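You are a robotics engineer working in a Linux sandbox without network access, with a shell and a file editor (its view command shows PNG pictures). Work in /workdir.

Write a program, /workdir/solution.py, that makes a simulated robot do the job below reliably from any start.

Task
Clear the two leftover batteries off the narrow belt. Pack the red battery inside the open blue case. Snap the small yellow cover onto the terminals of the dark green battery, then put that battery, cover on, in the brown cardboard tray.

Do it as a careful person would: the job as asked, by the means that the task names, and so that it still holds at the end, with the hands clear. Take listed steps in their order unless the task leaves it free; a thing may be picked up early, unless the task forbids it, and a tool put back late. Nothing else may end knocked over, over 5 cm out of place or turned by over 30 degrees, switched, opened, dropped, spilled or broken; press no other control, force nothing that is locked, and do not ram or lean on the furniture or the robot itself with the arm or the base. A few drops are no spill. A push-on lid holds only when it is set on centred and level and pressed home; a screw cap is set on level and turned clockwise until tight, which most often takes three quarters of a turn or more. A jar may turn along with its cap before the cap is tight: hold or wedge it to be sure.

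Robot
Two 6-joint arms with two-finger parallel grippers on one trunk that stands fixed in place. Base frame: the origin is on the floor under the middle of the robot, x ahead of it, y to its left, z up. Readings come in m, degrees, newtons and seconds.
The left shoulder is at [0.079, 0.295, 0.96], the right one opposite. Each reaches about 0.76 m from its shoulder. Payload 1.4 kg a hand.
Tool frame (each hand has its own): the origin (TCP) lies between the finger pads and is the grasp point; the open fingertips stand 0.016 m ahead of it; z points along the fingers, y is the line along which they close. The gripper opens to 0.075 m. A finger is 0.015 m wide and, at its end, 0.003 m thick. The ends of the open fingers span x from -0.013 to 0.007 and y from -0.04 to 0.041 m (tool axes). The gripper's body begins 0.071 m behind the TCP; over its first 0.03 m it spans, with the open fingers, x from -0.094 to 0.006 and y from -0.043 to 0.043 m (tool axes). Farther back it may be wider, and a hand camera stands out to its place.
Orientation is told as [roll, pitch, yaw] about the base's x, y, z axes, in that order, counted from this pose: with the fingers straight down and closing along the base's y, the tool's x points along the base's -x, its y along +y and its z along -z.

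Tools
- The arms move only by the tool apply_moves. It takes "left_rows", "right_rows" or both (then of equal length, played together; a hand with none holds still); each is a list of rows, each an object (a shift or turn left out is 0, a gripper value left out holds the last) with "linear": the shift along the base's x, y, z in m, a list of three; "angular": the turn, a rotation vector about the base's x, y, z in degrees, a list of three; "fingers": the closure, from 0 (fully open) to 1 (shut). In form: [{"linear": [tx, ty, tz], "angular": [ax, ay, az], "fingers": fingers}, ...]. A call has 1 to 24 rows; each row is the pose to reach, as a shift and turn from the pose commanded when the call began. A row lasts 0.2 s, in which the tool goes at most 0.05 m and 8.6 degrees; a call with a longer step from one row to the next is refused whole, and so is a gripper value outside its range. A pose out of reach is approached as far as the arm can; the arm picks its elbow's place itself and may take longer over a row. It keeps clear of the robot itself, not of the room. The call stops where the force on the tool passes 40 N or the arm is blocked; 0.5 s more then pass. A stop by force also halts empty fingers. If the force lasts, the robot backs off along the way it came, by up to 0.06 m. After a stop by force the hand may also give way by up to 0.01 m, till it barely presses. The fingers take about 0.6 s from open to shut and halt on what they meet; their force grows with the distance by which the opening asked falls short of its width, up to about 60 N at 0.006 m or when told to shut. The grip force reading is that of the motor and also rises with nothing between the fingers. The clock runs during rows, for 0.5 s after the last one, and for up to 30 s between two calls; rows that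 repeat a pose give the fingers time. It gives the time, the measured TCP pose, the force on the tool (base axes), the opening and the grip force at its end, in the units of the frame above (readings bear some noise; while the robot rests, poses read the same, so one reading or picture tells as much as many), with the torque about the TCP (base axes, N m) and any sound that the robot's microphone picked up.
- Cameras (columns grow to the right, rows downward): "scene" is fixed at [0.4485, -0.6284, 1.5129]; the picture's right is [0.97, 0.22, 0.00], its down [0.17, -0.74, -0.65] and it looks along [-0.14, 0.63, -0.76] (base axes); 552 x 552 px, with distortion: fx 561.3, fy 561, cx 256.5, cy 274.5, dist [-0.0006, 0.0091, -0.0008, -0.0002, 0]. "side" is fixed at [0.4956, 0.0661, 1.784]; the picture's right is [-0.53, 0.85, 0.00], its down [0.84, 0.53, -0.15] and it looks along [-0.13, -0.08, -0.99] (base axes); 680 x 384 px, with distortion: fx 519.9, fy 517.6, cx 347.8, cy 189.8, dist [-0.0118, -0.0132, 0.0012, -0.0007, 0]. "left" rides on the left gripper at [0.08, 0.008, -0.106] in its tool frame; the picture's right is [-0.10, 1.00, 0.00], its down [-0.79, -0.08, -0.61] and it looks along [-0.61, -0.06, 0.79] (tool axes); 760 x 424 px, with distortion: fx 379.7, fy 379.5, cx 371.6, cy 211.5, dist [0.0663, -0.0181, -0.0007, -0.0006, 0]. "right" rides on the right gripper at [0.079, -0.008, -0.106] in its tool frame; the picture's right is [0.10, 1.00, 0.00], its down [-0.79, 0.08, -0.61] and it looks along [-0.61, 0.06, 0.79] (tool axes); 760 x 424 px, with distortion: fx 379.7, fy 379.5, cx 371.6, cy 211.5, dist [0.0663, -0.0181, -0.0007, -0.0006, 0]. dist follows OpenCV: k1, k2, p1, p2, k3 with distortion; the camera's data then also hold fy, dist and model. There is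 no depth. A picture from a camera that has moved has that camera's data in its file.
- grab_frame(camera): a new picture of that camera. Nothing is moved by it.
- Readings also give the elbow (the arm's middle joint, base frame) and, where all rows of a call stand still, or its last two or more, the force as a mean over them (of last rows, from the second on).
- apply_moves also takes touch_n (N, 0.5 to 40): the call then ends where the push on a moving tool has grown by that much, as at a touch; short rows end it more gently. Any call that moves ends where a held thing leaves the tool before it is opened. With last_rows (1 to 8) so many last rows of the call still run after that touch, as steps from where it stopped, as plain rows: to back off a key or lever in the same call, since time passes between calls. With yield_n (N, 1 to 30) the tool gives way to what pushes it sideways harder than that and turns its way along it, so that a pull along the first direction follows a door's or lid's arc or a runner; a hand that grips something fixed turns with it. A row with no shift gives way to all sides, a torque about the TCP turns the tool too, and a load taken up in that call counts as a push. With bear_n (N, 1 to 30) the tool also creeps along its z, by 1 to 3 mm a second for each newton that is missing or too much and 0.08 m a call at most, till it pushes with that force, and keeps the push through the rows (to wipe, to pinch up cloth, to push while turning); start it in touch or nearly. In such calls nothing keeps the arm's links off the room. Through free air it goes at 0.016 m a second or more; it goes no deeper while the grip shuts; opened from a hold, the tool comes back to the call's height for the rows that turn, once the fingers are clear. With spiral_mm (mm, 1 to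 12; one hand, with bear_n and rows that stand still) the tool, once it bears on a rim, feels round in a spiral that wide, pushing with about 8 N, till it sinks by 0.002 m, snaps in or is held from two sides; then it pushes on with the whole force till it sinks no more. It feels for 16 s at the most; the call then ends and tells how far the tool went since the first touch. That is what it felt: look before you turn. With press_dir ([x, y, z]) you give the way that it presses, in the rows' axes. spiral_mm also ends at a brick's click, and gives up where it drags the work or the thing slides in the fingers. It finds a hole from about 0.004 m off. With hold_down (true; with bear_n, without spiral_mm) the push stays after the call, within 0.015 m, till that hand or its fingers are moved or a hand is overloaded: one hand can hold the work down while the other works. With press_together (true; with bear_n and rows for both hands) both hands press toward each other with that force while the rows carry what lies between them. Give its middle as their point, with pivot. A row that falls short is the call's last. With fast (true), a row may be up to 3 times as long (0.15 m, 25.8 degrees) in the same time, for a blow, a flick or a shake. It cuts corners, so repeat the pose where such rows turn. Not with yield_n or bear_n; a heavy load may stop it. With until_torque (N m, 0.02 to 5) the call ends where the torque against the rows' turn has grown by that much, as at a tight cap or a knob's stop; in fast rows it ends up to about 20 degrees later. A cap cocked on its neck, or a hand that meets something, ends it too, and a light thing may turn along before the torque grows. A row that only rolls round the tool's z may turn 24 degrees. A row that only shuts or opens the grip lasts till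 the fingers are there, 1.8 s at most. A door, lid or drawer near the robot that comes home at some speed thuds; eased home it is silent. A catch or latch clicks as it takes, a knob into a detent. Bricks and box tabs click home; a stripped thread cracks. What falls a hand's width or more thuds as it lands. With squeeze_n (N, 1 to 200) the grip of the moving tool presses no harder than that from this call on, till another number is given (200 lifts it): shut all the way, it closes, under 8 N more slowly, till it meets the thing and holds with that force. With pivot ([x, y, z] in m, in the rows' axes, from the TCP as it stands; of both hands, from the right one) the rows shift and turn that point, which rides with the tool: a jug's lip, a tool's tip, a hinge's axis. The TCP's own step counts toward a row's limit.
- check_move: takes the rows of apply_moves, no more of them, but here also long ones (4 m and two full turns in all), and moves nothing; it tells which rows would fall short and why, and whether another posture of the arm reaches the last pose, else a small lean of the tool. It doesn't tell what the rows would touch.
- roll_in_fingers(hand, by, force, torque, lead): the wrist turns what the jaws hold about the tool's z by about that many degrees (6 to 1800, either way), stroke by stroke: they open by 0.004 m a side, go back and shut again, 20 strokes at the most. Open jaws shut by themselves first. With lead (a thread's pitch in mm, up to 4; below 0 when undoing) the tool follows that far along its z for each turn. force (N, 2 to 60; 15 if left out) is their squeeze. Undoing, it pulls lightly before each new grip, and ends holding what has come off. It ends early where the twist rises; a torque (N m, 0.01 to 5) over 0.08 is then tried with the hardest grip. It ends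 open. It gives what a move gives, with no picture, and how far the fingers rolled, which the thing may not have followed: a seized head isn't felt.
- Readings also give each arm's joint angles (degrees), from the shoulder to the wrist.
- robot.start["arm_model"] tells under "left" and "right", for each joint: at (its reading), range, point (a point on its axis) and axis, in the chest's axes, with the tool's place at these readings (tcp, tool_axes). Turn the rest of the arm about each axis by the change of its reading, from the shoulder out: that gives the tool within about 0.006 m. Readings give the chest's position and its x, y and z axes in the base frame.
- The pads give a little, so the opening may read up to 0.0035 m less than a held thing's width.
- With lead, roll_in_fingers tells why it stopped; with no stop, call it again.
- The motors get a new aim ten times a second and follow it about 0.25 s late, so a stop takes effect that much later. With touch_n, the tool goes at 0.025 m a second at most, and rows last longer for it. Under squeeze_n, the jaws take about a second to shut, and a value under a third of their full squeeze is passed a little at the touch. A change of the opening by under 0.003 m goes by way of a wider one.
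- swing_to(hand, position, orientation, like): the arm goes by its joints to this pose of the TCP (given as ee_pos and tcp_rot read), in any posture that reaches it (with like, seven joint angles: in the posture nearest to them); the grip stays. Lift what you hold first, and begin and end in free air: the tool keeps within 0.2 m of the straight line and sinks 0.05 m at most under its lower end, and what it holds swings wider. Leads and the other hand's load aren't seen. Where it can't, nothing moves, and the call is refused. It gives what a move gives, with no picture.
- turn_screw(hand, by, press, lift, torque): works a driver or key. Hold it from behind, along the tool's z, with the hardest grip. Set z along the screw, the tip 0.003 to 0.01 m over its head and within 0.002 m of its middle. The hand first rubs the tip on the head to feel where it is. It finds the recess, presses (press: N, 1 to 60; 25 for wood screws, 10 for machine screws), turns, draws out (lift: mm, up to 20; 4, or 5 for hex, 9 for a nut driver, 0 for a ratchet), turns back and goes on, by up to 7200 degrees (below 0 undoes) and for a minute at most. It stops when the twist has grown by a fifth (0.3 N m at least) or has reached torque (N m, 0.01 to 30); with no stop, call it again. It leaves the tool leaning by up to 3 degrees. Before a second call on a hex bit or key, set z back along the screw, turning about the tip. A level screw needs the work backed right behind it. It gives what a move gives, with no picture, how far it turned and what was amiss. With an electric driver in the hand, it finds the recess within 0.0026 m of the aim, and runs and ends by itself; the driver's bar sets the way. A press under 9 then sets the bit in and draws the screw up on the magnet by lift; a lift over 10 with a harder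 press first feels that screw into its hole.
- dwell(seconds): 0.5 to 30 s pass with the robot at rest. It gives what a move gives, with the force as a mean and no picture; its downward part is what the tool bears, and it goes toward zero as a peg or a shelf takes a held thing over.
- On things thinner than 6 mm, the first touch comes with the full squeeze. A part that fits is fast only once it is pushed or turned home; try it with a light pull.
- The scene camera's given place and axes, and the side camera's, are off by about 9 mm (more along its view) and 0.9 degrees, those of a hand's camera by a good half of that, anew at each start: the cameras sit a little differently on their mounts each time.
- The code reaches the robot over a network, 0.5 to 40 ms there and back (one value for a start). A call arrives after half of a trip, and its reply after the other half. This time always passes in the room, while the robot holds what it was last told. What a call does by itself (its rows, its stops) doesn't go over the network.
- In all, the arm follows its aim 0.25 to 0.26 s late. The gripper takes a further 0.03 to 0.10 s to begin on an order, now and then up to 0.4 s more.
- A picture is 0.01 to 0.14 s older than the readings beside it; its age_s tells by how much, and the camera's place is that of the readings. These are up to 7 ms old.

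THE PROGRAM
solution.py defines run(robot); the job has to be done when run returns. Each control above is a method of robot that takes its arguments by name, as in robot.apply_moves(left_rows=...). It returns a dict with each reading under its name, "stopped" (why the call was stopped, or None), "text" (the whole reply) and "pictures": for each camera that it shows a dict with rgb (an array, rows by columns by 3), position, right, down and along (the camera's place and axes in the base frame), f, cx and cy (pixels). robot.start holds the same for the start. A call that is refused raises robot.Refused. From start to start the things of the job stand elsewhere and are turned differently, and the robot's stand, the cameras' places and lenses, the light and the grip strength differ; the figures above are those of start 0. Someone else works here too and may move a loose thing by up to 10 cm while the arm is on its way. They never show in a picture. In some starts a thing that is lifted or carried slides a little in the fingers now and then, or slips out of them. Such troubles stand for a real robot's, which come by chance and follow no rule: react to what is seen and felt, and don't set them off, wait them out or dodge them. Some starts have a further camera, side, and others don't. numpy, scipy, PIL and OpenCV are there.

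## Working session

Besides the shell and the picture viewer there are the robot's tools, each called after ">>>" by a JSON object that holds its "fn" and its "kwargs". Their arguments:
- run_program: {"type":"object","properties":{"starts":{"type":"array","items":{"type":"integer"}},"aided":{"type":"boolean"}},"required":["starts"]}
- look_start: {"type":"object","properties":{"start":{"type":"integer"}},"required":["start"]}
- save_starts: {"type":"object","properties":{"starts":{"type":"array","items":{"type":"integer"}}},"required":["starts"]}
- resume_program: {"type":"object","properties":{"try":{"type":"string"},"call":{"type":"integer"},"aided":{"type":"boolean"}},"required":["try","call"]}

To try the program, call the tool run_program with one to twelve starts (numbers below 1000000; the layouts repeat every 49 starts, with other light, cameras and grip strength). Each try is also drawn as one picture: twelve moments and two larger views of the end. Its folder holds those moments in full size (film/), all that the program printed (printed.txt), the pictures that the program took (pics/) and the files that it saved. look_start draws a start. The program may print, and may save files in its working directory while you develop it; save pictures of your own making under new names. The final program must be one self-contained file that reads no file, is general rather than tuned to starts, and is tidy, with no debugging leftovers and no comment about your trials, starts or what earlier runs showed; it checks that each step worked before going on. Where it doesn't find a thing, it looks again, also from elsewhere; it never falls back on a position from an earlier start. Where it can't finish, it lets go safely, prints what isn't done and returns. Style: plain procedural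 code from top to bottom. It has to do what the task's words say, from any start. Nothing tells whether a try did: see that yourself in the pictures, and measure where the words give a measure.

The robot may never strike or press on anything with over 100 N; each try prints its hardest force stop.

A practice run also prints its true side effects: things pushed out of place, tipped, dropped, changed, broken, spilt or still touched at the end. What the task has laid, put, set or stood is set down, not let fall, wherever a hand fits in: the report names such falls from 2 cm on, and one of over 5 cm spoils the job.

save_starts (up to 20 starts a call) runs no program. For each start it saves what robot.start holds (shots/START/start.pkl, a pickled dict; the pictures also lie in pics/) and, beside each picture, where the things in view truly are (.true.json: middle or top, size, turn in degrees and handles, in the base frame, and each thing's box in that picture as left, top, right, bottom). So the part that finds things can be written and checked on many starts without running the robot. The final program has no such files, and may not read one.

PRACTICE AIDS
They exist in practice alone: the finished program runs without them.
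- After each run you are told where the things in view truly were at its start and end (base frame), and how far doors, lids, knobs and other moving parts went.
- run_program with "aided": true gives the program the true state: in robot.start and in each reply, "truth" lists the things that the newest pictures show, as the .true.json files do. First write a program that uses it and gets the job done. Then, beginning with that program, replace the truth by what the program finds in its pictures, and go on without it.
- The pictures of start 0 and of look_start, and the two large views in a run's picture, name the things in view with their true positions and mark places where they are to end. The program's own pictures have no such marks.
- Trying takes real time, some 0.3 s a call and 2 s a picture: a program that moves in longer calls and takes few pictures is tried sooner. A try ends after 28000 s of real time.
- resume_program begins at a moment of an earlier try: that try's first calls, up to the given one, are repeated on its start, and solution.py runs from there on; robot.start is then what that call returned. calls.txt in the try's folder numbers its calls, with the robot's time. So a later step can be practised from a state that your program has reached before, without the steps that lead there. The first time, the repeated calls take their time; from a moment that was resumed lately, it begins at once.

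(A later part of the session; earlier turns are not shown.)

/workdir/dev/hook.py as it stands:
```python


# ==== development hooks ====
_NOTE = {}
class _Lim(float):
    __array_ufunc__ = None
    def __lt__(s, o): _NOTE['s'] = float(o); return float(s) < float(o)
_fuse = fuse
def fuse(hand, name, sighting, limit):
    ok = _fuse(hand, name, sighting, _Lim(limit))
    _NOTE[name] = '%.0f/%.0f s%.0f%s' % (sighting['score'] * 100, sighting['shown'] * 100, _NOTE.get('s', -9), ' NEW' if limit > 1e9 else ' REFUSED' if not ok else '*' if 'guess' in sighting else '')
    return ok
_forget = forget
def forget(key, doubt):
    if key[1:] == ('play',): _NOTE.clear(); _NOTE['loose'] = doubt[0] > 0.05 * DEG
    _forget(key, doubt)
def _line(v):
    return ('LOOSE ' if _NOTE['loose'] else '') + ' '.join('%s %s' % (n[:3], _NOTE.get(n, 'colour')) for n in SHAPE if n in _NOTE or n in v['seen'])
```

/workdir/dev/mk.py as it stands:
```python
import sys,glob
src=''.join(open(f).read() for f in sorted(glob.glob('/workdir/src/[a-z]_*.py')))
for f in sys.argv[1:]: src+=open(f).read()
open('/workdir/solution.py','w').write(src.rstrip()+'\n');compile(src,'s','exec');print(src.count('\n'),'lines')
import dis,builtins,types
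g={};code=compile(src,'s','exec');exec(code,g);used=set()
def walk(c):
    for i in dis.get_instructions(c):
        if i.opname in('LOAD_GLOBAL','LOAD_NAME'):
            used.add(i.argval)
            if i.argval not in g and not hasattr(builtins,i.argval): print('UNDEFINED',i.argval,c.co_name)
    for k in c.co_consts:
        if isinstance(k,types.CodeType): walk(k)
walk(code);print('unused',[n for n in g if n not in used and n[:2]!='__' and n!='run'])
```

>>> {"fn": "run_program", "kwargs": {"starts": [40,41,42,43,44,45,46,47,48,5001,77013,431977]}}

```text
start 40: the program ran to its end; ended at 154 s after 125 calls; force stops 0; side effects: none; picture: runs/033_start40/film.png
truly, at the start (base frame, m): block battery middle [0.524, -0.002, 0.744], turned -39.0 degrees; blue battery case top [0.489, 0.295, 0.738], turned -28.0 degrees; used battery middle [0.52, -0.089, 0.759], turned 60.0 degrees; shipping tray top [0.518, -0.328, 0.74], turned -175.0 degrees; terminal cover middle [0.47, -0.1, 0.741], turned -90.0 degrees; battery case middle [0.489, 0.295, 0.748], turned -28.0 degrees; shipping tray middle [0.518, -0.328, 0.771], turned -175.0 degrees
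truly, at the end (base frame, m): block battery middle [0.476, 0.302, 0.748], turned 70.0 degrees; blue battery case top [0.489, 0.295, 0.739], turned -28.0 degrees; used battery middle [0.515, -0.328, 0.764], turned 10.0 degrees; shipping tray top [0.518, -0.328, 0.74], turned -175.0 degrees; terminal cover middle [0.515, -0.328, 0.791], turned -170.0 degrees; battery case middle [0.489, 0.295, 0.749], turned -28.0 degrees; shipping tray middle [0.518, -0.328, 0.771], turned -175.0 degrees
truly, parts that move: infeed start button slides from 0 (shut) to 3 (open) mm: -0 at the start, -0 to -0 on the way, -0 at the end; infeed mode selector turns from -35 (shut) to 35 (open) degrees: -35 at the start, -35 to -35 on the way, -35 at the end; infeed emergency stop slides from 0 (shut) to 6 (open) mm: 0 at the start, 0 to 0 on the way, 0 at the end; infeed main switch turns from 0 (shut) to 90 (open) degrees: 90 at the start, 90 to 90 on the way, 90 at the end

start 41: the program ran to its end; ended at 174 s after 133 calls; force stops 0; side effects: none; picture: runs/033_start41/film.png
truly, at the start (base frame, m): block battery middle [0.512, 0.026, 0.744], turned 70.0 degrees; blue battery case top [0.436, 0.318, 0.739], turned -161.0 degrees; used battery middle [0.447, 0.047, 0.759], turned 88.0 degrees; shipping tray top [0.455, -0.249, 0.74], turned 105.0 degrees; terminal cover middle [0.42, -0.1, 0.741], turned -90.0 degrees; shipping tray middle [0.455, -0.249, 0.771], turned 105.0 degrees; battery case middle [0.436, 0.318, 0.749], turned -161.0 degrees; tape measure middle [0.65, 0.228, 0.768], turned -90.0 degrees
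truly, at the end (base frame, m): block battery middle [0.45, 0.324, 0.748], turned 108.0 degrees; blue battery case top [0.436, 0.318, 0.739], turned -161.0 degrees; used battery middle [0.456, -0.251, 0.764], turned -75.0 degrees; shipping tray top [0.455, -0.249, 0.74], turned 105.0 degrees; terminal cover middle [0.456, -0.251, 0.791], turned 108.0 degrees; battery case middle [0.436, 0.318, 0.749], turned -161.0 degrees; shipping tray middle [0.455, -0.249, 0.771], turned 105.0 degrees; tape measure middle [0.65, 0.228, 0.768], turned -90.0 degrees
truly, parts that move: infeed start button slides from 0 (shut) to 3 (open) mm: -0 at the start, -0 to -0 on the way, -0 at the end; infeed mode selector turns from -35 (shut) to 35 (open) degrees: -35 at the start, -35 to -35 on the way, -35 at the end; infeed emergency stop slides from 0 (shut) to 6 (open) mm: 0 at the start, 0 to 0 on the way, 0 at the end; infeed main switch turns from 0 (shut) to 90 (open) degrees: 90 at the start, 90 to 90 on the way, 90 at the end

start 42: the program ran to its end; ended at 157 s after 127 calls; force stops 0; side effects: none; picture: runs/033_start42/film.png
truly, at the start (base frame, m): block battery middle [0.423, -0.031, 0.744], turned 131.0 degrees; blue battery case top [0.43, 0.134, 0.738], turned 73.0 degrees; used battery middle [0.5, -0.05, 0.759], turned -30.0 degrees; shipping tray top [0.459, -0.312, 0.74], turned -103.0 degrees; terminal cover middle [0.42, -0.15, 0.741], turned -90.0 degrees; battery case middle [0.43, 0.134, 0.748], turned 73.0 degrees; shipping tray middle [0.459, -0.312, 0.771], turned -103.0 degrees
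truly, at the end (base frame, m): block battery middle [0.429, 0.137, 0.748], turned 158.0 degrees; blue battery case top [0.43, 0.134, 0.738], turned 73.0 degrees; used battery middle [0.459, -0.312, 0.764], turned 80.0 degrees; shipping tray top [0.459, -0.312, 0.74], turned -103.0 degrees; terminal cover middle [0.459, -0.312, 0.791], turned -99.0 degrees; shipping tray middle [0.459, -0.312, 0.771], turned -103.0 degrees; battery case middle [0.43, 0.134, 0.748], turned 73.0 degrees
truly, parts that move: infeed start button slides from 0 (shut) to 3 (open) mm: -0 at the start, -0 to -0 on the way, -0 at the end; infeed mode selector turns from -35 (shut) to 35 (open) degrees: -35 at the start, -35 to -35 on the way, -35 at the end; infeed emergency stop slides from 0 (shut) to 6 (open) mm: 0 at the start, 0 to 0 on the way, 0 at the end; infeed main switch turns from 0 (shut) to 90 (open) degrees: 90 at the start, 90 to 90 on the way, 90 at the end

start 43: the program ran to its end; ended at 208 s after 162 calls; force stops 0; side effects: none; picture: runs/033_start43/film.png
truly, at the start (base frame, m): block battery middle [0.616, 0.137, 0.744], turned 79.0 degrees; blue battery case top [0.511, 0.299, 0.738], turned 95.0 degrees; used battery middle [0.483, -0.08, 0.759], turned 92.0 degrees; shipping tray top [0.545, -0.269, 0.74], turned 108.0 degrees; terminal cover middle [0.52, -0.1, 0.741], turned -90.0 degrees; shipping tray middle [0.545, -0.269, 0.771], turned 108.0 degrees; battery case middle [0.511, 0.299, 0.748], turned 95.0 degrees
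truly, at the end (base frame, m): block battery middle [0.514, 0.283, 0.748], turned 180.0 degrees; blue battery case top [0.511, 0.299, 0.738], turned 95.0 degrees; used battery middle [0.545, -0.27, 0.764], turned 22.0 degrees; shipping tray top [0.545, -0.269, 0.74], turned 108.0 degrees; battery case middle [0.511, 0.299, 0.748], turned 95.0 degrees; terminal cover middle [0.546, -0.27, 0.791], turned -158.0 degrees; shipping tray middle [0.545, -0.269, 0.771], turned 108.0 degrees
truly, parts that move: infeed mode selector turns from -35 (shut) to 35 (open) degrees: -35 at the start, -35 to -35 on the way, -35 at the end; infeed start button slides from 0 (shut) to 3 (open) mm: -0 at the start, -0 to -0 on the way, -0 at the end; infeed emergency stop slides from 0 (shut) to 6 (open) mm: 0 at the start, 0 to 0 on the way, 0 at the end; infeed main switch turns from 0 (shut) to 90 (open) degrees: 90 at the start, 90 to 90 on the way, 90 at the end

start 44: the program ran to its end; ended at 168 s after 128 calls; force stops 0; side effects: none; picture: runs/033_start44/film.png
truly, at the start (base frame, m): block battery middle [0.519, -0.026, 0.744], turned -77.0 degrees; blue battery case top [0.47, 0.278, 0.739], turned -47.0 degrees; used battery middle [0.465, 0.065, 0.759], turned 83.0 degrees; shipping tray top [0.506, -0.425, 0.739], turned -85.0 degrees; terminal cover middle [0.47, -0.15, 0.741], turned -90.0 degrees; battery case middle [0.47, 0.278, 0.749], turned -47.0 degrees; shipping tray middle [0.506, -0.425, 0.77], turned -85.0 degrees
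truly, at the end (base frame, m): block battery middle [0.471, 0.276, 0.748], turned 40.0 degrees; blue battery case top [0.47, 0.278, 0.739], turned -47.0 degrees; used battery middle [0.512, -0.424, 0.764], turned 0.0 degrees; shipping tray top [0.506, -0.425, 0.739], turned -85.0 degrees; terminal cover middle [0.512, -0.424, 0.791], turned -178.0 degrees; battery case middle [0.47, 0.278, 0.749], turned -47.0 degrees; shipping tray middle [0.506, -0.425, 0.77], turned -85.0 degrees
truly, parts that move: infeed start button slides from 0 (shut) to 3 (open) mm: -0 at the start, -0 to -0 on the way, -0 at the end; infeed mode selector turns from -35 (shut) to 35 (open) degrees: -35 at the start, -35 to -35 on the way, -35 at the end; infeed emergency stop slides from 0 (shut) to 6 (open) mm: 0 at the start, 0 to 0 on the way, 0 at the end; infeed main switch turns from 0 (shut) to 90 (open) degrees: 90 at the start, 90 to 90 on the way, 90 at the end

start 45: the program ran to its end; ended at 168 s after 127 calls; force stops 0; side effects: none; picture: runs/033_start45/film.png
truly, at the start (base frame, m): block battery middle [0.532, -0.016, 0.744], turned -165.0 degrees; blue battery case top [0.484, 0.103, 0.738], turned -175.0 degrees; used battery middle [0.443, -0.022, 0.759], turned 70.0 degrees; shipping tray top [0.534, -0.38, 0.739], turned -88.0 degrees; terminal cover middle [0.47, -0.15, 0.741], turned -90.0 degrees; battery case middle [0.484, 0.103, 0.748], turned -175.0 degrees; shipping tray middle [0.534, -0.38, 0.77], turned -88.0 degrees
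truly, at the end (base frame, m): block battery middle [0.484, 0.103, 0.748], turned -91.0 degrees; blue battery case top [0.484, 0.103, 0.738], turned -175.0 degrees; used battery middle [0.533, -0.382, 0.763], turned 90.0 degrees; shipping tray top [0.534, -0.38, 0.739], turned -88.0 degrees; terminal cover middle [0.533, -0.382, 0.791], turned -91.0 degrees; shipping tray middle [0.534, -0.38, 0.77], turned -88.0 degrees; battery case middle [0.485, 0.103, 0.748], turned -175.0 degrees
truly, parts that move: infeed start button slides from 0 (shut) to 3 (open) mm: -0 at the start, -0 to -0 on the way, -0 at the end; infeed mode selector turns from -35 (shut) to 35 (open) degrees: -35 at the start, -35 to -35 on the way, -35 at the end; infeed emergency stop slides from 0 (shut) to 6 (open) mm: 0 at the start, 0 to 0 on the way, 0 at the end; infeed main switch turns from 0 (shut) to 90 (open) degrees: 90 at the start, 90 to 90 on the way, 90 at the end
Setback: the red battery is not where it was

start 46: the program ran to its end; ended at 192 s after 154 calls; force stops 0; side effects: none; picture: runs/033_start46/film.png
truly, at the start (base frame, m): block battery middle [0.513, 0.189, 0.744], turned -160.0 degrees; blue battery case top [0.579, 0.353, 0.738], turned 122.0 degrees; used battery middle [0.485, 0.087, 0.759], turned -137.0 degrees; shipping tray top [0.561, -0.259, 0.739], turned 86.0 degrees; terminal cover middle [0.52, -0.05, 0.741], turned -90.0 degrees; shipping tray middle [0.561, -0.259, 0.77], turned 86.0 degrees; battery case middle [0.579, 0.353, 0.748], turned 122.0 degrees
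truly, at the end (base frame, m): block battery middle [0.577, 0.354, 0.748], turned -140.0 degrees; blue battery case top [0.579, 0.353, 0.738], turned 122.0 degrees; used battery middle [0.542, -0.257, 0.763], turned 171.0 degrees; shipping tray top [0.561, -0.259, 0.739], turned 86.0 degrees; terminal cover middle [0.542, -0.257, 0.791], turned 171.0 degrees; shipping tray middle [0.561, -0.259, 0.77], turned 86.0 degrees; battery case middle [0.579, 0.353, 0.748], turned 122.0 degrees
truly, parts that move: infeed mode selector turns from -35 (shut) to 35 (open) degrees: -35 at the start, -35 to -35 on the way, -35 at the end; infeed start button slides from 0 (shut) to 3 (open) mm: -0 at the start, -0 to -0 on the way, -0 at the end; infeed emergency stop slides from 0 (shut) to 6 (open) mm: 0 at the start, 0 to 0 on the way, 0 at the end

start 47: the program ran to its end; ended at 167 s after 132 calls; force stops 0; side effects: none; picture: runs/033_start47/film.png
truly, at the start (base frame, m): block battery middle [0.483, 0.108, 0.744], turned 94.0 degrees; blue battery case top [0.503, 0.231, 0.738], turned 73.0 degrees; used battery middle [0.532, -0.007, 0.759], turned -30.0 degrees; shipping tray top [0.508, -0.272, 0.74], turned 107.0 degrees; battery case middle [0.503, 0.231, 0.748], turned 73.0 degrees; terminal cover middle [0.47, -0.1, 0.741], turned -90.0 degrees; shipping tray middle [0.508, -0.272, 0.771], turned 107.0 degrees
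truly, at the end (base frame, m): block battery middle [0.503, 0.24, 0.748], turned 164.0 degrees; blue battery case top [0.503, 0.231, 0.738], turned 73.0 degrees; used battery middle [0.507, -0.271, 0.764], turned 20.0 degrees; shipping tray top [0.508, -0.272, 0.74], turned 107.0 degrees; terminal cover middle [0.507, -0.271, 0.791], turned 20.0 degrees; shipping tray middle [0.508, -0.272, 0.771], turned 107.0 degrees; battery case middle [0.503, 0.231, 0.748], turned 73.0 degrees
truly, parts that move: infeed mode selector turns from -35 (shut) to 35 (open) degrees: -35 at the start, -35 to -35 on the way, -35 at the end; infeed start button slides from 0 (shut) to 3 (open) mm: -0 at the start, -0 to -0 on the way, -0 at the end; infeed emergency stop slides from 0 (shut) to 6 (open) mm: 0 at the start, 0 to 0 on the way, 0 at the end; infeed main switch turns from 0 (shut) to 90 (open) degrees: 90 at the start, 90 to 90 on the way, 90 at the end

start 48: the program ran to its end; ended at 156 s after 123 calls; force stops 0; side effects: none; picture: runs/033_start48/film.png
truly, at the start (base frame, m): block battery middle [0.52, 0.158, 0.744], turned -2.0 degrees; blue battery case top [0.512, 0.285, 0.738], turned 18.0 degrees; used battery middle [0.538, -0.042, 0.759], turned -163.0 degrees; shipping tray top [0.503, -0.412, 0.74], turned -84.0 degrees; terminal cover middle [0.47, -0.15, 0.741], turned -90.0 degrees; battery case middle [0.512, 0.285, 0.748], turned 18.0 degrees; shipping tray middle [0.503, -0.412, 0.771], turned -84.0 degrees
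truly, at the end (base frame, m): block battery middle [0.506, 0.289, 0.748], turned -69.0 degrees; blue battery case top [0.512, 0.285, 0.738], turned 18.0 degrees; used battery middle [0.506, -0.412, 0.764], turned -165.0 degrees; shipping tray top [0.503, -0.412, 0.74], turned -84.0 degrees; terminal cover middle [0.506, -0.412, 0.791], turned -164.0 degrees; shipping tray middle [0.503, -0.412, 0.771], turned -84.0 degrees; battery case middle [0.512, 0.285, 0.748], turned 18.0 degrees
truly, parts that move: infeed mode selector turns from -35 (shut) to 35 (open) degrees: -35 at the start, -35 to -35 on the way, -35 at the end; infeed start button slides from 0 (shut) to 3 (open) mm: -0 at the start, -0 to -0 on the way, -0 at the end; infeed emergency stop slides from 0 (shut) to 6 (open) mm: 0 at the start, 0 to 0 on the way, 0 at the end

start 5001: the program ran to its end; ended at 216 s after 169 calls; force stops 0; side effects: none; picture: runs/033_start5001/film.png
truly, at the start (base frame, m): block battery middle [0.54, 0.063, 0.744], turned -82.0 degrees; blue battery case top [0.589, 0.183, 0.738], turned 66.0 degrees; used battery middle [0.61, 0.006, 0.759], turned -132.0 degrees; shipping tray top [0.546, -0.372, 0.74], turned 5.0 degrees; terminal cover middle [0.52, -0.1, 0.741], turned -90.0 degrees; shipping tray middle [0.546, -0.372, 0.771], turned 5.0 degrees
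truly, at the end (base frame, m): block battery middle [0.589, 0.181, 0.748], turned -19.0 degrees; blue battery case top [0.589, 0.183, 0.738], turned 66.0 degrees; used battery middle [0.52, -0.373, 0.764], turned -169.0 degrees; shipping tray top [0.546, -0.372, 0.74], turned 5.0 degrees; terminal cover middle [0.52, -0.373, 0.791], turned -171.0 degrees; shipping tray middle [0.546, -0.372, 0.771], turned 5.0 degrees; battery case middle [0.589, 0.183, 0.748], turned 66.0 degrees
truly, parts that move: infeed mode selector turns from -35 (shut) to 35 (open) degrees: -35 at the start, -35 to -35 on the way, -35 at the end; infeed start button slides from 0 (shut) to 3 (open) mm: -0 at the start, -0 to -0 on the way, -0 at the end; infeed emergency stop slides from 0 (shut) to 6 (open) mm: 0 at the start, 0 to 0 on the way, 0 at the end; infeed main switch turns from 0 (shut) to 90 (open) degrees: 90 at the start, 90 to 90 on the way, 90 at the end

start 77013: the program ran to its end; ended at 198 s after 164 calls; force stops 0; side effects: none; picture: runs/033_start77013/film.png
truly, at the start (base frame, m): block battery middle [0.431, 0.112, 0.744], turned 4.0 degrees; blue battery case top [0.488, 0.378, 0.739], turned -157.0 degrees; used battery middle [0.513, -0.035, 0.759], turned -173.0 degrees; shipping tray top [0.498, -0.341, 0.74], turned -178.0 degrees; terminal cover middle [0.47, -0.05, 0.741], turned -90.0 degrees; shipping tray middle [0.498, -0.341, 0.771], turned -178.0 degrees; battery case middle [0.488, 0.378, 0.749], turned -157.0 degrees
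truly, at the end (base frame, m): block battery middle [0.486, 0.379, 0.748], turned -70.0 degrees; blue battery case top [0.488, 0.378, 0.738], turned -157.0 degrees; used battery middle [0.499, -0.341, 0.764], turned -175.0 degrees; shipping tray top [0.498, -0.341, 0.74], turned -178.0 degrees; terminal cover middle [0.499, -0.341, 0.791], turned -176.0 degrees; shipping tray middle [0.498, -0.341, 0.771], turned -178.0 degrees; battery case middle [0.488, 0.378, 0.748], turned -157.0 degrees
truly, parts that move: infeed mode selector turns from -35 (shut) to 35 (open) degrees: -35 at the start, -35 to -35 on the way, -35 at the end; infeed start button slides from 0 (shut) to 3 (open) mm: -0 at the start, -0 to -0 on the way, -0 at the end; infeed emergency stop slides from 0 (shut) to 6 (open) mm: 0 at the start, 0 to 0 on the way, 0 at the end; infeed main switch turns from 0 (shut) to 90 (open) degrees: 90 at the start, 90 to 90 on the way, 90 at the end

start 431977: the program ran to its end; ended at 167 s after 132 calls; force stops 0; side effects: none; picture: runs/033_start431977/film.png
truly, at the start (base frame, m): block battery middle [0.423, -0.031, 0.744], turned 131.0 degrees; blue battery case top [0.43, 0.134, 0.738], turned 73.0 degrees; used battery middle [0.5, -0.05, 0.759], turned -30.0 degrees; shipping tray top [0.459, -0.312, 0.74], turned -103.0 degrees; shipping tray middle [0.459, -0.312, 0.771], turned -103.0 degrees; terminal cover middle [0.42, -0.15, 0.741], turned -90.0 degrees; battery case middle [0.43, 0.134, 0.748], turned 73.0 degrees
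truly, at the end (base frame, m): block battery middle [0.432, 0.135, 0.748], turned 165.0 degrees; blue battery case top [0.43, 0.134, 0.738], turned 73.0 degrees; used battery middle [0.459, -0.311, 0.764], turned 81.0 degrees; shipping tray top [0.459, -0.312, 0.74], turned -103.0 degrees; terminal cover middle [0.459, -0.311, 0.791], turned -99.0 degrees; shipping tray middle [0.459, -0.312, 0.771], turned -103.0 degrees; battery case middle [0.43, 0.134, 0.748], turned 73.0 degrees
truly, parts that move: infeed start button slides from 0 (shut) to 3 (open) mm: -0 at the start, -0 to -0 on the way, -0 at the end; infeed mode selector turns from -35 (shut) to 35 (open) degrees: -35 at the start, -35 to -35 on the way, -35 at the end; infeed emergency stop slides from 0 (shut) to 6 (open) mm: 0 at the start, 0 to 0 on the way, 0 at the end; infeed main switch turns from 0 (shut) to 90 (open) degrees: 90 at the start, 90 to 90 on the way, 90 at the end
Setback: the red battery is not where it was
```

View /workdir/runs/033_start77013/film.png

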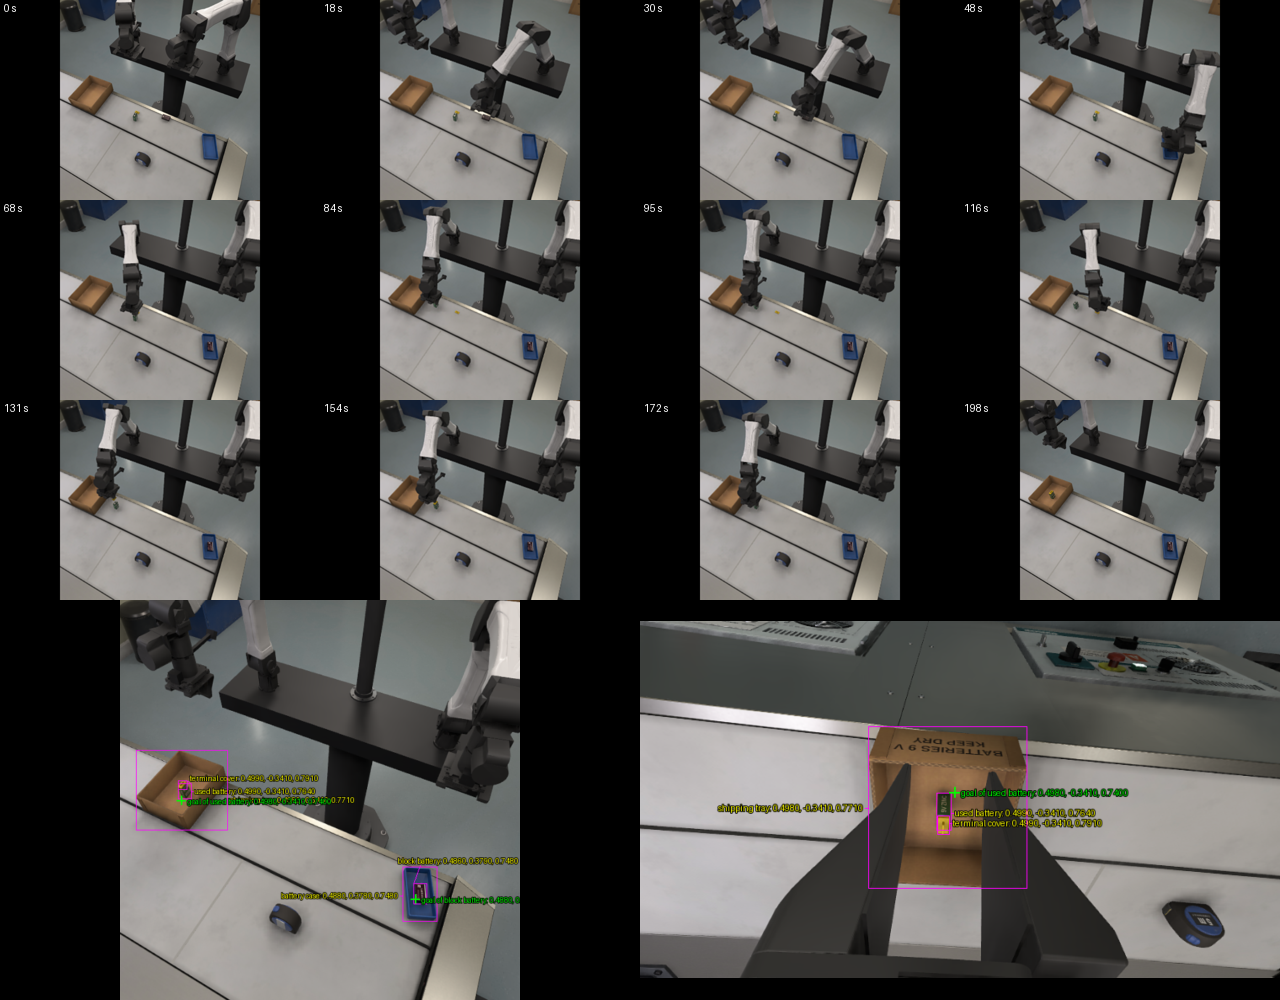

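```bash
cd /workdir; ls runs/033_start77013; head -5 runs/033_start77013/calls.txt; for d in runs/033_*; do echo $d $(grep -c . $d/calls.txt) "$(grep -i -E 'snap|pop|thud|stop|left the' $d/calls.txt | cut -c1-100 | tr '\n' ';')" "$(cat $d/printed.txt)"; done
```

```text
calls.txt
film
film.png
pics
printed.txt
solution.py
1 3.4 s apply_moves
2 5.5 s apply_moves
3 5.5 s grab_frame
4 8.3 s apply_moves
5 8.3 s grab_frame
runs/033_start40 125  
runs/033_start41 133  
runs/033_start42 127  
runs/033_start43 162  
runs/033_start431977 132  Setback: the red battery is not where it was
runs/033_start44 128  
runs/033_start45 127  Setback: the red battery is not where it was
runs/033_start46 154  
runs/033_start47 132  
runs/033_start48 123  
runs/033_start5001 169  
runs/033_start77013 164  
```

>>> {"fn": "run_program", "kwargs": {"starts": [90211,13377,250004,618290,702115,33871,845120,999331,120456,560789,47120,310987]}}

```text
start 90211: the program ran to its end; ended at 222 s after 160 calls; force stops 0; side effects: none; picture: runs/034_start90211/film.png
truly, at the start (base frame, m): block battery middle [0.463, 0.248, 0.744], turned 139.0 degrees; blue battery case top [0.486, 0.353, 0.739], turned -169.0 degrees; used battery middle [0.556, 0.117, 0.759], turned -164.0 degrees; shipping tray top [0.505, -0.204, 0.74], turned 111.0 degrees; terminal cover middle [0.47, -0.05, 0.741], turned -90.0 degrees; battery case middle [0.486, 0.353, 0.748], turned -169.0 degrees; shipping tray middle [0.505, -0.204, 0.771], turned 111.0 degrees
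truly, at the end (base frame, m): block battery middle [0.488, 0.353, 0.748], turned 99.0 degrees; blue battery case top [0.486, 0.353, 0.738], turned -169.0 degrees; used battery middle [0.506, -0.205, 0.764], turned 118.0 degrees; shipping tray top [0.505, -0.204, 0.74], turned 111.0 degrees; battery case middle [0.486, 0.353, 0.748], turned -169.0 degrees; terminal cover middle [0.507, -0.205, 0.791], turned -62.0 degrees; shipping tray middle [0.505, -0.204, 0.771], turned 111.0 degrees
truly, parts that move: infeed mode selector turns from -35 (shut) to 35 (open) degrees: -35 at the start, -35 to -35 on the way, -35 at the end; infeed start button slides from 0 (shut) to 3 (open) mm: -0 at the start, -0 to -0 on the way, -0 at the end; infeed emergency stop slides from 0 (shut) to 6 (open) mm: 0 at the start, 0 to 0 on the way, 0 at the end; infeed main switch turns from 0 (shut) to 90 (open) degrees: 90 at the start, 90 to 90 on the way, 90 at the end
Setback: stopped in row 5 (left hand): the held thing left the tool; the commanded pose is now the measured one
Setback: the green battery is not where it was

start 13377: the program ran to its end; ended at 236 s after 180 calls; force stops 0; side effects: none; picture: runs/034_start13377/film.png
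truly, at the start (base frame, m): block battery middle [0.483, 0.078, 0.744], turned 78.0 degrees; blue battery case top [0.448, 0.31, 0.738], turned 75.0 degrees; used battery middle [0.432, 0.109, 0.759], turned 100.0 degrees; shipping tray top [0.47, -0.254, 0.739], turned -89.0 degrees; battery case middle [0.448, 0.31, 0.748], turned 75.0 degrees; terminal cover middle [0.42, -0.05, 0.741], turned -90.0 degrees; shipping tray middle [0.47, -0.254, 0.77], turned -89.0 degrees; tape measure middle [0.65, -0.04, 0.768], turned -90.0 degrees
truly, at the end (base frame, m): block battery middle [0.447, 0.311, 0.748], turned -14.0 degrees; blue battery case top [0.448, 0.31, 0.738], turned 75.0 degrees; used battery middle [0.468, -0.255, 0.763], turned 12.0 degrees; shipping tray top [0.47, -0.254, 0.739], turned -89.0 degrees; terminal cover middle [0.468, -0.255, 0.791], turned -166.0 degrees; battery case middle [0.448, 0.31, 0.748], turned 75.0 degrees; shipping tray middle [0.47, -0.254, 0.77], turned -89.0 degrees
truly, parts that move: infeed start button slides from 0 (shut) to 3 (open) mm: -0 at the start, -0 to -0 on the way, -0 at the end; infeed mode selector turns from -35 (shut) to 35 (open) degrees: -35 at the start, -35 to -35 on the way, -35 at the end; infeed emergency stop slides from 0 (shut) to 6 (open) mm: 0 at the start, 0 to 0 on the way, 0 at the end; infeed main switch turns from 0 (shut) to 90 (open) degrees: 90 at the start, 90 to 90 on the way, 90 at the end
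Setback: stopped in row 9 (left hand): the held thing left the tool; the commanded pose is now the measured one
Setback: stopped in row 9 (left hand): the held thing left the tool; the commanded pose is now the measured one

start 250004: the program ran to its end; ended at 196 s after 143 calls; force stops 0; side effects: none; picture: runs/034_start250004/film.png
truly, at the start (base frame, m): block battery middle [0.544, 0.048, 0.744], turned -88.0 degrees; blue battery case top [0.552, 0.323, 0.738], turned 116.0 degrees; used battery middle [0.524, 0.107, 0.759], turned 172.0 degrees; shipping tray top [0.501, -0.309, 0.74], turned 114.0 degrees; terminal cover middle [0.47, -0.1, 0.741], turned -90.0 degrees; shipping tray middle [0.501, -0.309, 0.771], turned 114.0 degrees; tape measure middle [0.624, 0.1, 0.768], turned -90.0 degrees; battery case middle [0.552, 0.323, 0.748], turned 116.0 degrees
truly, at the end (base frame, m): block battery middle [0.555, 0.323, 0.748], turned 23.0 degrees; blue battery case top [0.552, 0.323, 0.738], turned 116.0 degrees; used battery middle [0.525, -0.298, 0.764], turned -155.0 degrees; shipping tray top [0.501, -0.309, 0.74], turned 114.0 degrees; terminal cover middle [0.525, -0.298, 0.791], turned 24.0 degrees; shipping tray middle [0.501, -0.309, 0.771], turned 114.0 degrees; battery case middle [0.552, 0.323, 0.748], turned 116.0 degrees
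truly, parts that move: infeed start button slides from 0 (shut) to 3 (open) mm: -0 at the start, -0 to -0 on the way, -0 at the end; infeed mode selector turns from -35 (shut) to 35 (open) degrees: -35 at the start, -35 to -35 on the way, -35 at the end; infeed emergency stop slides from 0 (shut) to 6 (open) mm: 0 at the start, 0 to 0 on the way, 0 at the end

start 618290: the program ran to its end; ended at 213 s after 165 calls; force stops 0; side effects: none; picture: runs/034_start618290/film.png
truly, at the start (base frame, m): block battery middle [0.61, 0.025, 0.744], turned -177.0 degrees; blue battery case top [0.562, 0.266, 0.738], turned -139.0 degrees; used battery middle [0.578, 0.098, 0.759], turned -29.0 degrees; shipping tray top [0.58, -0.396, 0.739], turned -96.0 degrees; terminal cover middle [0.52, -0.1, 0.741], turned -90.0 degrees; battery case middle [0.562, 0.266, 0.748], turned -139.0 degrees; shipping tray middle [0.58, -0.396, 0.77], turned -96.0 degrees
truly, at the end (base frame, m): block battery middle [0.565, 0.264, 0.748], turned 131.0 degrees; blue battery case top [0.562, 0.266, 0.738], turned -139.0 degrees; used battery middle [0.58, -0.396, 0.763], turned -14.0 degrees; shipping tray top [0.58, -0.396, 0.739], turned -96.0 degrees; terminal cover middle [0.58, -0.396, 0.791], turned 167.0 degrees; shipping tray middle [0.58, -0.396, 0.77], turned -96.0 degrees; battery case middle [0.562, 0.266, 0.748], turned -139.0 degrees
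truly, parts that move: infeed start button slides from 0 (shut) to 3 (open) mm: -0 at the start, -0 to -0 on the way, -0 at the end; infeed mode selector turns from -35 (shut) to 35 (open) degrees: -35 at the start, -35 to -35 on the way, -35 at the end; infeed emergency stop slides from 0 (shut) to 6 (open) mm: 0 at the start, 0 to 0 on the way, 0 at the end; infeed main switch turns from 0 (shut) to 90 (open) degrees: 90 at the start, 90 to 90 on the way, 90 at the end

start 702115: the program ran to its end; ended at 353 s after 233 calls; force stops 0; side effects: none; picture: runs/034_start702115/film.png
truly, at the start (base frame, m): block battery middle [0.616, 0.137, 0.744], turned 79.0 degrees; blue battery case top [0.511, 0.299, 0.738], turned 95.0 degrees; used battery middle [0.483, -0.08, 0.759], turned 92.0 degrees; shipping tray top [0.545, -0.269, 0.74], turned 108.0 degrees; battery case middle [0.511, 0.299, 0.748], turned 95.0 degrees; terminal cover middle [0.52, -0.1, 0.741], turned -90.0 degrees; shipping tray middle [0.545, -0.269, 0.771], turned 108.0 degrees
truly, at the end (base frame, m): block battery middle [0.534, 0.249, 0.763], turned -14.0 degrees; blue battery case top [0.533, 0.299, 0.738], turned 80.0 degrees; used battery middle [0.545, -0.27, 0.764], turned 24.0 degrees; shipping tray top [0.545, -0.269, 0.74], turned 108.0 degrees; terminal cover middle [0.545, -0.27, 0.791], turned -157.0 degrees; battery case middle [0.533, 0.299, 0.748], turned 80.0 degrees; shipping tray middle [0.545, -0.269, 0.771], turned 108.0 degrees
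truly, parts that move: infeed mode selector turns from -35 (shut) to 35 (open) degrees: -35 at the start, -35 to -35 on the way, -35 at the end; infeed start button slides from 0 (shut) to 3 (open) mm: -0 at the start, -0 to -0 on the way, -0 at the end; infeed emergency stop slides from 0 (shut) to 6 (open) mm: 0 at the start, 0 to 0 on the way, 0 at the end; infeed main switch turns from 0 (shut) to 90 (open) degrees: 90 at the start, 90 to 90 on the way, 90 at the end
Setback: stopped in row 18 (left hand): the held thing left the tool; the commanded pose is now the measured one
Setback: the fingers have missed the red battery
Setback: no hand gets at the red battery
Setback: the red battery is not where it was
Setback: no hand gets at the red battery
Setback: no hand gets at the red battery

start 33871: the program ran to its end; ended at 171 s after 132 calls; force stops 0; side effects: none; picture: runs/034_start33871/film.png
truly, at the start (base frame, m): block battery middle [0.455, 0.011, 0.744], turned 85.0 degrees; blue battery case top [0.504, 0.301, 0.738], turned 42.0 degrees; used battery middle [0.517, -0.021, 0.759], turned 159.0 degrees; shipping tray top [0.503, -0.262, 0.74], turned 0.0 degrees; terminal cover middle [0.47, -0.1, 0.741], turned -90.0 degrees; shipping tray middle [0.503, -0.262, 0.771], turned 0.0 degrees; battery case middle [0.504, 0.301, 0.748], turned 42.0 degrees
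truly, at the end (base frame, m): block battery middle [0.505, 0.303, 0.748], turned 133.0 degrees; blue battery case top [0.504, 0.301, 0.738], turned 42.0 degrees; used battery middle [0.507, -0.263, 0.764], turned -170.0 degrees; shipping tray top [0.503, -0.262, 0.74], turned 0.0 degrees; terminal cover middle [0.507, -0.263, 0.791], turned -171.0 degrees; shipping tray middle [0.503, -0.262, 0.771], turned 0.0 degrees; battery case middle [0.504, 0.301, 0.748], turned 42.0 degrees
truly, parts that move: infeed start button slides from 0 (shut) to 3 (open) mm: -0 at the start, -0 to -0 on the way, -0 at the end; infeed mode selector turns from -35 (shut) to 35 (open) degrees: -35 at the start, -35 to -35 on the way, -35 at the end; infeed emergency stop slides from 0 (shut) to 6 (open) mm: 0 at the start, 0 to 0 on the way, 0 at the end; infeed main switch turns from 0 (shut) to 90 (open) degrees: 90 at the start, 90 to 90 on the way, 90 at the end
Setback: the red battery is not where it was

start 845120: the program ran to its end; ended at 226 s after 164 calls; force stops 0; side effects: none; picture: runs/034_start845120/film.png
truly, at the start (base frame, m): block battery middle [0.613, 0.078, 0.744], turned 87.0 degrees; blue battery case top [0.555, 0.287, 0.738], turned -63.0 degrees; used battery middle [0.523, 0.04, 0.759], turned -138.0 degrees; shipping tray top [0.556, -0.244, 0.74], turned 168.0 degrees; terminal cover middle [0.52, -0.05, 0.741], turned -90.0 degrees; battery case middle [0.555, 0.287, 0.748], turned -63.0 degrees; shipping tray middle [0.556, -0.244, 0.771], turned 168.0 degrees
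truly, at the end (base frame, m): block battery middle [0.555, 0.287, 0.748], turned 119.0 degrees; blue battery case top [0.555, 0.287, 0.738], turned -63.0 degrees; used battery middle [0.525, -0.238, 0.764], turned -102.0 degrees; shipping tray top [0.556, -0.244, 0.74], turned 168.0 degrees; terminal cover middle [0.526, -0.238, 0.791], turned 79.0 degrees; shipping tray middle [0.556, -0.244, 0.771], turned 168.0 degrees; battery case middle [0.555, 0.287, 0.748], turned -63.0 degrees
truly, parts that move: infeed start button slides from 0 (shut) to 3 (open) mm: -0 at the start, -0 to -0 on the way, -0 at the end; infeed mode selector turns from -35 (shut) to 35 (open) degrees: -35 at the start, -35 to -35 on the way, -35 at the end; infeed emergency stop slides from 0 (shut) to 6 (open) mm: 0 at the start, 0 to 0 on the way, 0 at the end; infeed main switch turns from 0 (shut) to 90 (open) degrees: 90 at the start, 90 to 90 on the way, 90 at the end

start 999331: the program ran to its end; ended at 184 s after 134 calls; force stops 0; side effects: none; picture: runs/034_start999331/film.png
truly, at the start (base frame, m): block battery middle [0.571, 0.167, 0.744], turned -56.0 degrees; blue battery case top [0.552, 0.349, 0.738], turned 171.0 degrees; used battery middle [0.502, -0.092, 0.759], turned -80.0 degrees; shipping tray top [0.543, -0.297, 0.74], turned -80.0 degrees; terminal cover middle [0.52, -0.05, 0.741], turned -90.0 degrees; shipping tray middle [0.543, -0.297, 0.771], turned -80.0 degrees; battery case middle [0.552, 0.349, 0.748], turned 171.0 degrees
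truly, at the end (base frame, m): block battery middle [0.554, 0.35, 0.748], turned 84.0 degrees; blue battery case top [0.552, 0.349, 0.738], turned 171.0 degrees; used battery middle [0.544, -0.297, 0.764], turned 179.0 degrees; shipping tray top [0.543, -0.297, 0.74], turned -80.0 degrees; terminal cover middle [0.544, -0.297, 0.791], turned -180.0 degrees; shipping tray middle [0.543, -0.297, 0.771], turned -80.0 degrees; battery case middle [0.552, 0.349, 0.748], turned 171.0 degrees
truly, parts that move: infeed mode selector turns from -35 (shut) to 35 (open) degrees: -35 at the start, -35 to -35 on the way, -35 at the end; infeed start button slides from 0 (shut) to 3 (open) mm: -0 at the start, -0 to -0 on the way, -0 at the end; infeed emergency stop slides from 0 (shut) to 6 (open) mm: 0 at the start, 0 to 0 on the way, 0 at the end; infeed main switch turns from 0 (shut) to 90 (open) degrees: 90 at the start, 90 to 90 on the way, 90 at the end
Setback: the red battery is not where it was

start 120456: the program ran to its end; ended at 179 s after 136 calls; force stops 0; side effects: none; picture: runs/034_start120456/film.png
truly, at the start (base frame, m): block battery middle [0.494, 0.052, 0.744], turned 25.0 degrees; blue battery case top [0.5, 0.262, 0.738], turned 34.0 degrees; used battery middle [0.452, -0.055, 0.759], turned 2.0 degrees; shipping tray top [0.495, -0.336, 0.74], turned -106.0 degrees; terminal cover middle [0.47, -0.1, 0.741], turned -90.0 degrees; battery case middle [0.5, 0.262, 0.748], turned 34.0 degrees; shipping tray middle [0.495, -0.336, 0.771], turned -106.0 degrees
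truly, at the end (base frame, m): block battery middle [0.502, 0.26, 0.748], turned 37.0 degrees; blue battery case top [0.5, 0.262, 0.738], turned 34.0 degrees; used battery middle [0.494, -0.336, 0.764], turned -104.0 degrees; shipping tray top [0.495, -0.336, 0.74], turned -106.0 degrees; terminal cover middle [0.494, -0.336, 0.791], turned -104.0 degrees; shipping tray middle [0.495, -0.336, 0.771], turned -106.0 degrees; battery case middle [0.5, 0.262, 0.748], turned 34.0 degrees
truly, parts that move: infeed start button slides from 0 (shut) to 3 (open) mm: -0 at the start, -0 to -0 on the way, -0 at the end; infeed mode selector turns from -35 (shut) to 35 (open) degrees: -35 at the start, -35 to -35 on the way, -35 at the end; infeed emergency stop slides from 0 (shut) to 6 (open) mm: 0 at the start, 0 to 0 on the way, 0 at the end; infeed main switch turns from 0 (shut) to 90 (open) degrees: 90 at the start, 90 to 90 on the way, 90 at the end
Setback: the red battery is not where it was

start 560789: the program ran to its end; ended at 165 s after 131 calls; force stops 0; side effects: none; picture: runs/034_start560789/film.png
truly, at the start (base frame, m): block battery middle [0.478, 0.031, 0.744], turned 129.0 degrees; blue battery case top [0.494, 0.276, 0.738], turned -4.0 degrees; used battery middle [0.522, -0.059, 0.759], turned -87.0 degrees; shipping tray top [0.525, -0.399, 0.739], turned 86.0 degrees; terminal cover middle [0.47, -0.15, 0.741], turned -90.0 degrees; battery case middle [0.494, 0.276, 0.748], turned -4.0 degrees; shipping tray middle [0.525, -0.399, 0.77], turned 86.0 degrees
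truly, at the end (base frame, m): block battery middle [0.49, 0.275, 0.748], turned -94.0 degrees; blue battery case top [0.494, 0.276, 0.738], turned -4.0 degrees; used battery middle [0.525, -0.401, 0.763], turned 84.0 degrees; shipping tray top [0.525, -0.399, 0.739], turned 86.0 degrees; terminal cover middle [0.525, -0.401, 0.791], turned -96.0 degrees; shipping tray middle [0.525, -0.399, 0.77], turned 86.0 degrees; battery case middle [0.494, 0.276, 0.748], turned -4.0 degrees
truly, parts that move: infeed mode selector turns from -35 (shut) to 35 (open) degrees: -35 at the start, -35 to -35 on the way, -35 at the end; infeed start button slides from 0 (shut) to 3 (open) mm: -0 at the start, -0 to -0 on the way, -0 at the end; infeed emergency stop slides from 0 (shut) to 6 (open) mm: 0 at the start, 0 to 0 on the way, 0 at the end

start 47120: the program ran to its end; ended at 168 s after 124 calls; force stops 0; side effects: none; picture: runs/034_start47120/film.png
truly, at the start (base frame, m): block battery middle [0.52, 0.006, 0.744], turned -146.0 degrees; blue battery case top [0.518, 0.28, 0.738], turned -134.0 degrees; used battery middle [0.436, 0.107, 0.759], turned 174.0 degrees; shipping tray top [0.503, -0.231, 0.74], turned 0.0 degrees; terminal cover middle [0.47, -0.1, 0.741], turned -90.0 degrees; shipping tray middle [0.503, -0.231, 0.771], turned 0.0 degrees; battery case middle [0.518, 0.28, 0.748], turned -134.0 degrees
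truly, at the end (base frame, m): block battery middle [0.507, 0.27, 0.748], turned 140.0 degrees; blue battery case top [0.518, 0.28, 0.738], turned -134.0 degrees; used battery middle [0.503, -0.227, 0.764], turned -95.0 degrees; shipping tray top [0.503, -0.231, 0.74], turned 0.0 degrees; terminal cover middle [0.504, -0.227, 0.791], turned 85.0 degrees; shipping tray middle [0.503, -0.231, 0.771], turned 0.0 degrees; battery case middle [0.518, 0.28, 0.748], turned -134.0 degrees
truly, parts that move: infeed start button slides from 0 (shut) to 3 (open) mm: -0 at the start, -0 to -0 on the way, -0 at the end; infeed mode selector turns from -35 (shut) to 35 (open) degrees: -35 at the start, -35 to -35 on the way, -35 at the end; infeed emergency stop slides from 0 (shut) to 6 (open) mm: 0 at the start, 0 to 0 on the way, 0 at the end; infeed main switch turns from 0 (shut) to 90 (open) degrees: 90 at the start, 90 to 90 on the way, 90 at the end

start 310987: the program ran to its end; ended at 240 s after 187 calls; force stops 0; side effects: none; picture: runs/034_start310987/film.png
truly, at the start (base frame, m): block battery middle [0.478, 0.031, 0.744], turned 129.0 degrees; blue battery case top [0.494, 0.276, 0.738], turned -4.0 degrees; used battery middle [0.522, -0.059, 0.759], turned -87.0 degrees; shipping tray top [0.525, -0.399, 0.739], turned 86.0 degrees; terminal cover middle [0.47, -0.15, 0.741], turned -90.0 degrees; battery case middle [0.494, 0.276, 0.748], turned -4.0 degrees; shipping tray middle [0.525, -0.399, 0.77], turned 86.0 degrees
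truly, at the end (base frame, m): block battery middle [0.492, 0.276, 0.748], turned -94.0 degrees; blue battery case top [0.494, 0.276, 0.738], turned -4.0 degrees; used battery middle [0.524, -0.4, 0.763], turned 83.0 degrees; shipping tray top [0.525, -0.399, 0.739], turned 86.0 degrees; terminal cover middle [0.524, -0.4, 0.791], turned -97.0 degrees; shipping tray middle [0.525, -0.399, 0.77], turned 86.0 degrees; battery case middle [0.494, 0.276, 0.748], turned -4.0 degrees
truly, parts that move: infeed mode selector turns from -35 (shut) to 35 (open) degrees: -35 at the start, -35 to -35 on the way, -35 at the end; infeed start button slides from 0 (shut) to 3 (open) mm: -0 at the start, -0 to -0 on the way, -0 at the end; infeed emergency stop slides from 0 (shut) to 6 (open) mm: 0 at the start, 0 to 0 on the way, 0 at the end; infeed main switch turns from 0 (shut) to 90 (open) degrees: 90 at the start, 90 to 90 on the way, 90 at the end
Setback: stopped in row 1 (left hand): the held thing left the tool; the commanded pose is now the measured one
Setback: stopped in row 11 (left hand): the held thing left the tool; the commanded pose is now the measured one
```

```bash
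cd /workdir/dev; ls ../runs/034_start702115/pics/*.png | xargs -n1 basename | tr '\n' ' '; cat mont.py; python3 mk.py hook.py foot.py
```

```text
000_left.png 000_right.png 000_scene.png 000_side.png 004_right.png 006_right.png 010_left.png 013_left.png 015_left.png 018_left.png 024_left.png 032_left.png 037_left.png 048_left.png 051_left.png 054_left.png 058_left.png 065_left.png 076_left.png 078_left.png 084_right.png 086_right.png 090_left.png 092_left.png 095_left.png 097_left.png 100_left.png 102_left.png 104_left.png 107_left.png 110_right.png 113_right.png 117_left.png 123_left.png 125_left.png 127_left.png 130_left.png 132_left.png 134_left.png 138_right.png 140_right.png 142_right.png 146_left.png 148_left.png 150_left.png 154_right.png 156_right.png 158_right.png 161_left.png 167_right.png 170_right.png 173_left.png 175_left.png 177_left.png 181_right.png 186_right.png 191_right.png 205_right.png 207_right.png 212_right.png 217_right.png 234_right.png 237_right.png 242_right.png 246_right.png 250_right.png 253_right.png 257_right.png 269_right.png import sys,cv2,numpy as np
def mont(ims,cols,out,w=None,labels=None):
    if w: ims=[cv2.resize(i,(w,int(i.shape[0]*w/i.shape[1])),interpolation=cv2.INTER_AREA if w<i.shape[1] else cv2.INTER_CUBIC) for i in ims]
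    H=max(i.shape[0] for i in ims);W=max(i.shape[1] for i in ims)
    rows=(len(ims)+cols-1)//cols
    M=np.zeros((rows*H,cols*W,3),np.uint8)
    for k,i in enumerate(ims):
        r,c=divmod(k,cols);M[r*H:r*H+i.shape[0],c*W:c*W+i.shape[1]]=i
        if labels: cv2.putText(M,str(labels[k]),(c*W+4,r*H+16),0,0.55,(0,255,255),1,cv2.LINE_AA)
    cv2.imwrite(out,M)
if __name__=='__main__':
    out,cols,w=sys.argv[1],int(sys.argv[2]),int(sys.argv[3])
    fs=sys.argv[4:]
    mont([cv2.imread(f) for f in fs],cols,out,w,['/'.join([f.split('/')[-3],f.split('/')[-1][:-4]]) for f in fs])
1531 lines
unused ['_N']
```

>>> {"fn": "run_program", "kwargs": {"starts": [702115], "aided": true}}

```text
start 702115: the program ran to its end; ended at 250 s after 189 calls; force stops 0; side effects: none; picture: runs/035_start702115/film.png
truly, at the start (base frame, m): block battery middle [0.616, 0.137, 0.744], turned 79.0 degrees; blue battery case top [0.511, 0.299, 0.738], turned 95.0 degrees; used battery middle [0.483, -0.08, 0.759], turned 92.0 degrees; shipping tray top [0.545, -0.269, 0.74], turned 108.0 degrees; battery case middle [0.511, 0.299, 0.748], turned 95.0 degrees; terminal cover middle [0.52, -0.1, 0.741], turned -90.0 degrees; shipping tray middle [0.545, -0.269, 0.771], turned 108.0 degrees
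truly, at the end (base frame, m): block battery middle [0.512, 0.298, 0.748], turned 96.0 degrees; blue battery case top [0.511, 0.299, 0.738], turned 95.0 degrees; used battery middle [0.544, -0.268, 0.753], turned 0.0 degrees; shipping tray top [0.545, -0.269, 0.74], turned 108.0 degrees; battery case middle [0.511, 0.299, 0.748], turned 95.0 degrees; shipping tray middle [0.545, -0.269, 0.771], turned 108.0 degrees; terminal cover middle [0.535, -0.242, 0.753], turned -158.0 degrees
truly, parts that move: infeed mode selector turns from -35 (shut) to 35 (open) degrees: -35 at the start, -35 to -35 on the way, -35 at the end; infeed start button slides from 0 (shut) to 3 (open) mm: -0 at the start, -0 to -0 on the way, -0 at the end; infeed emergency stop slides from 0 (shut) to 6 (open) mm: 0 at the start, 0 to 0 on the way, 0 at the end; infeed main switch turns from 0 (shut) to 90 (open) degrees: 90 at the start, 90 to 90 on the way, 90 at the end
#32 Setback: stopped in row 5 (left hand): the held thing left the tool; the commanded pose is now the measured one
#146 Setback: stopped in row 7 (right hand): the held thing left the tool; the commanded pose is now the measured one
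#183 ['heard: pop']
#10 survey:0 #82 red:2 #131 cap:1 #188 green:0 | calls 189 pics 42 cpu 38
```

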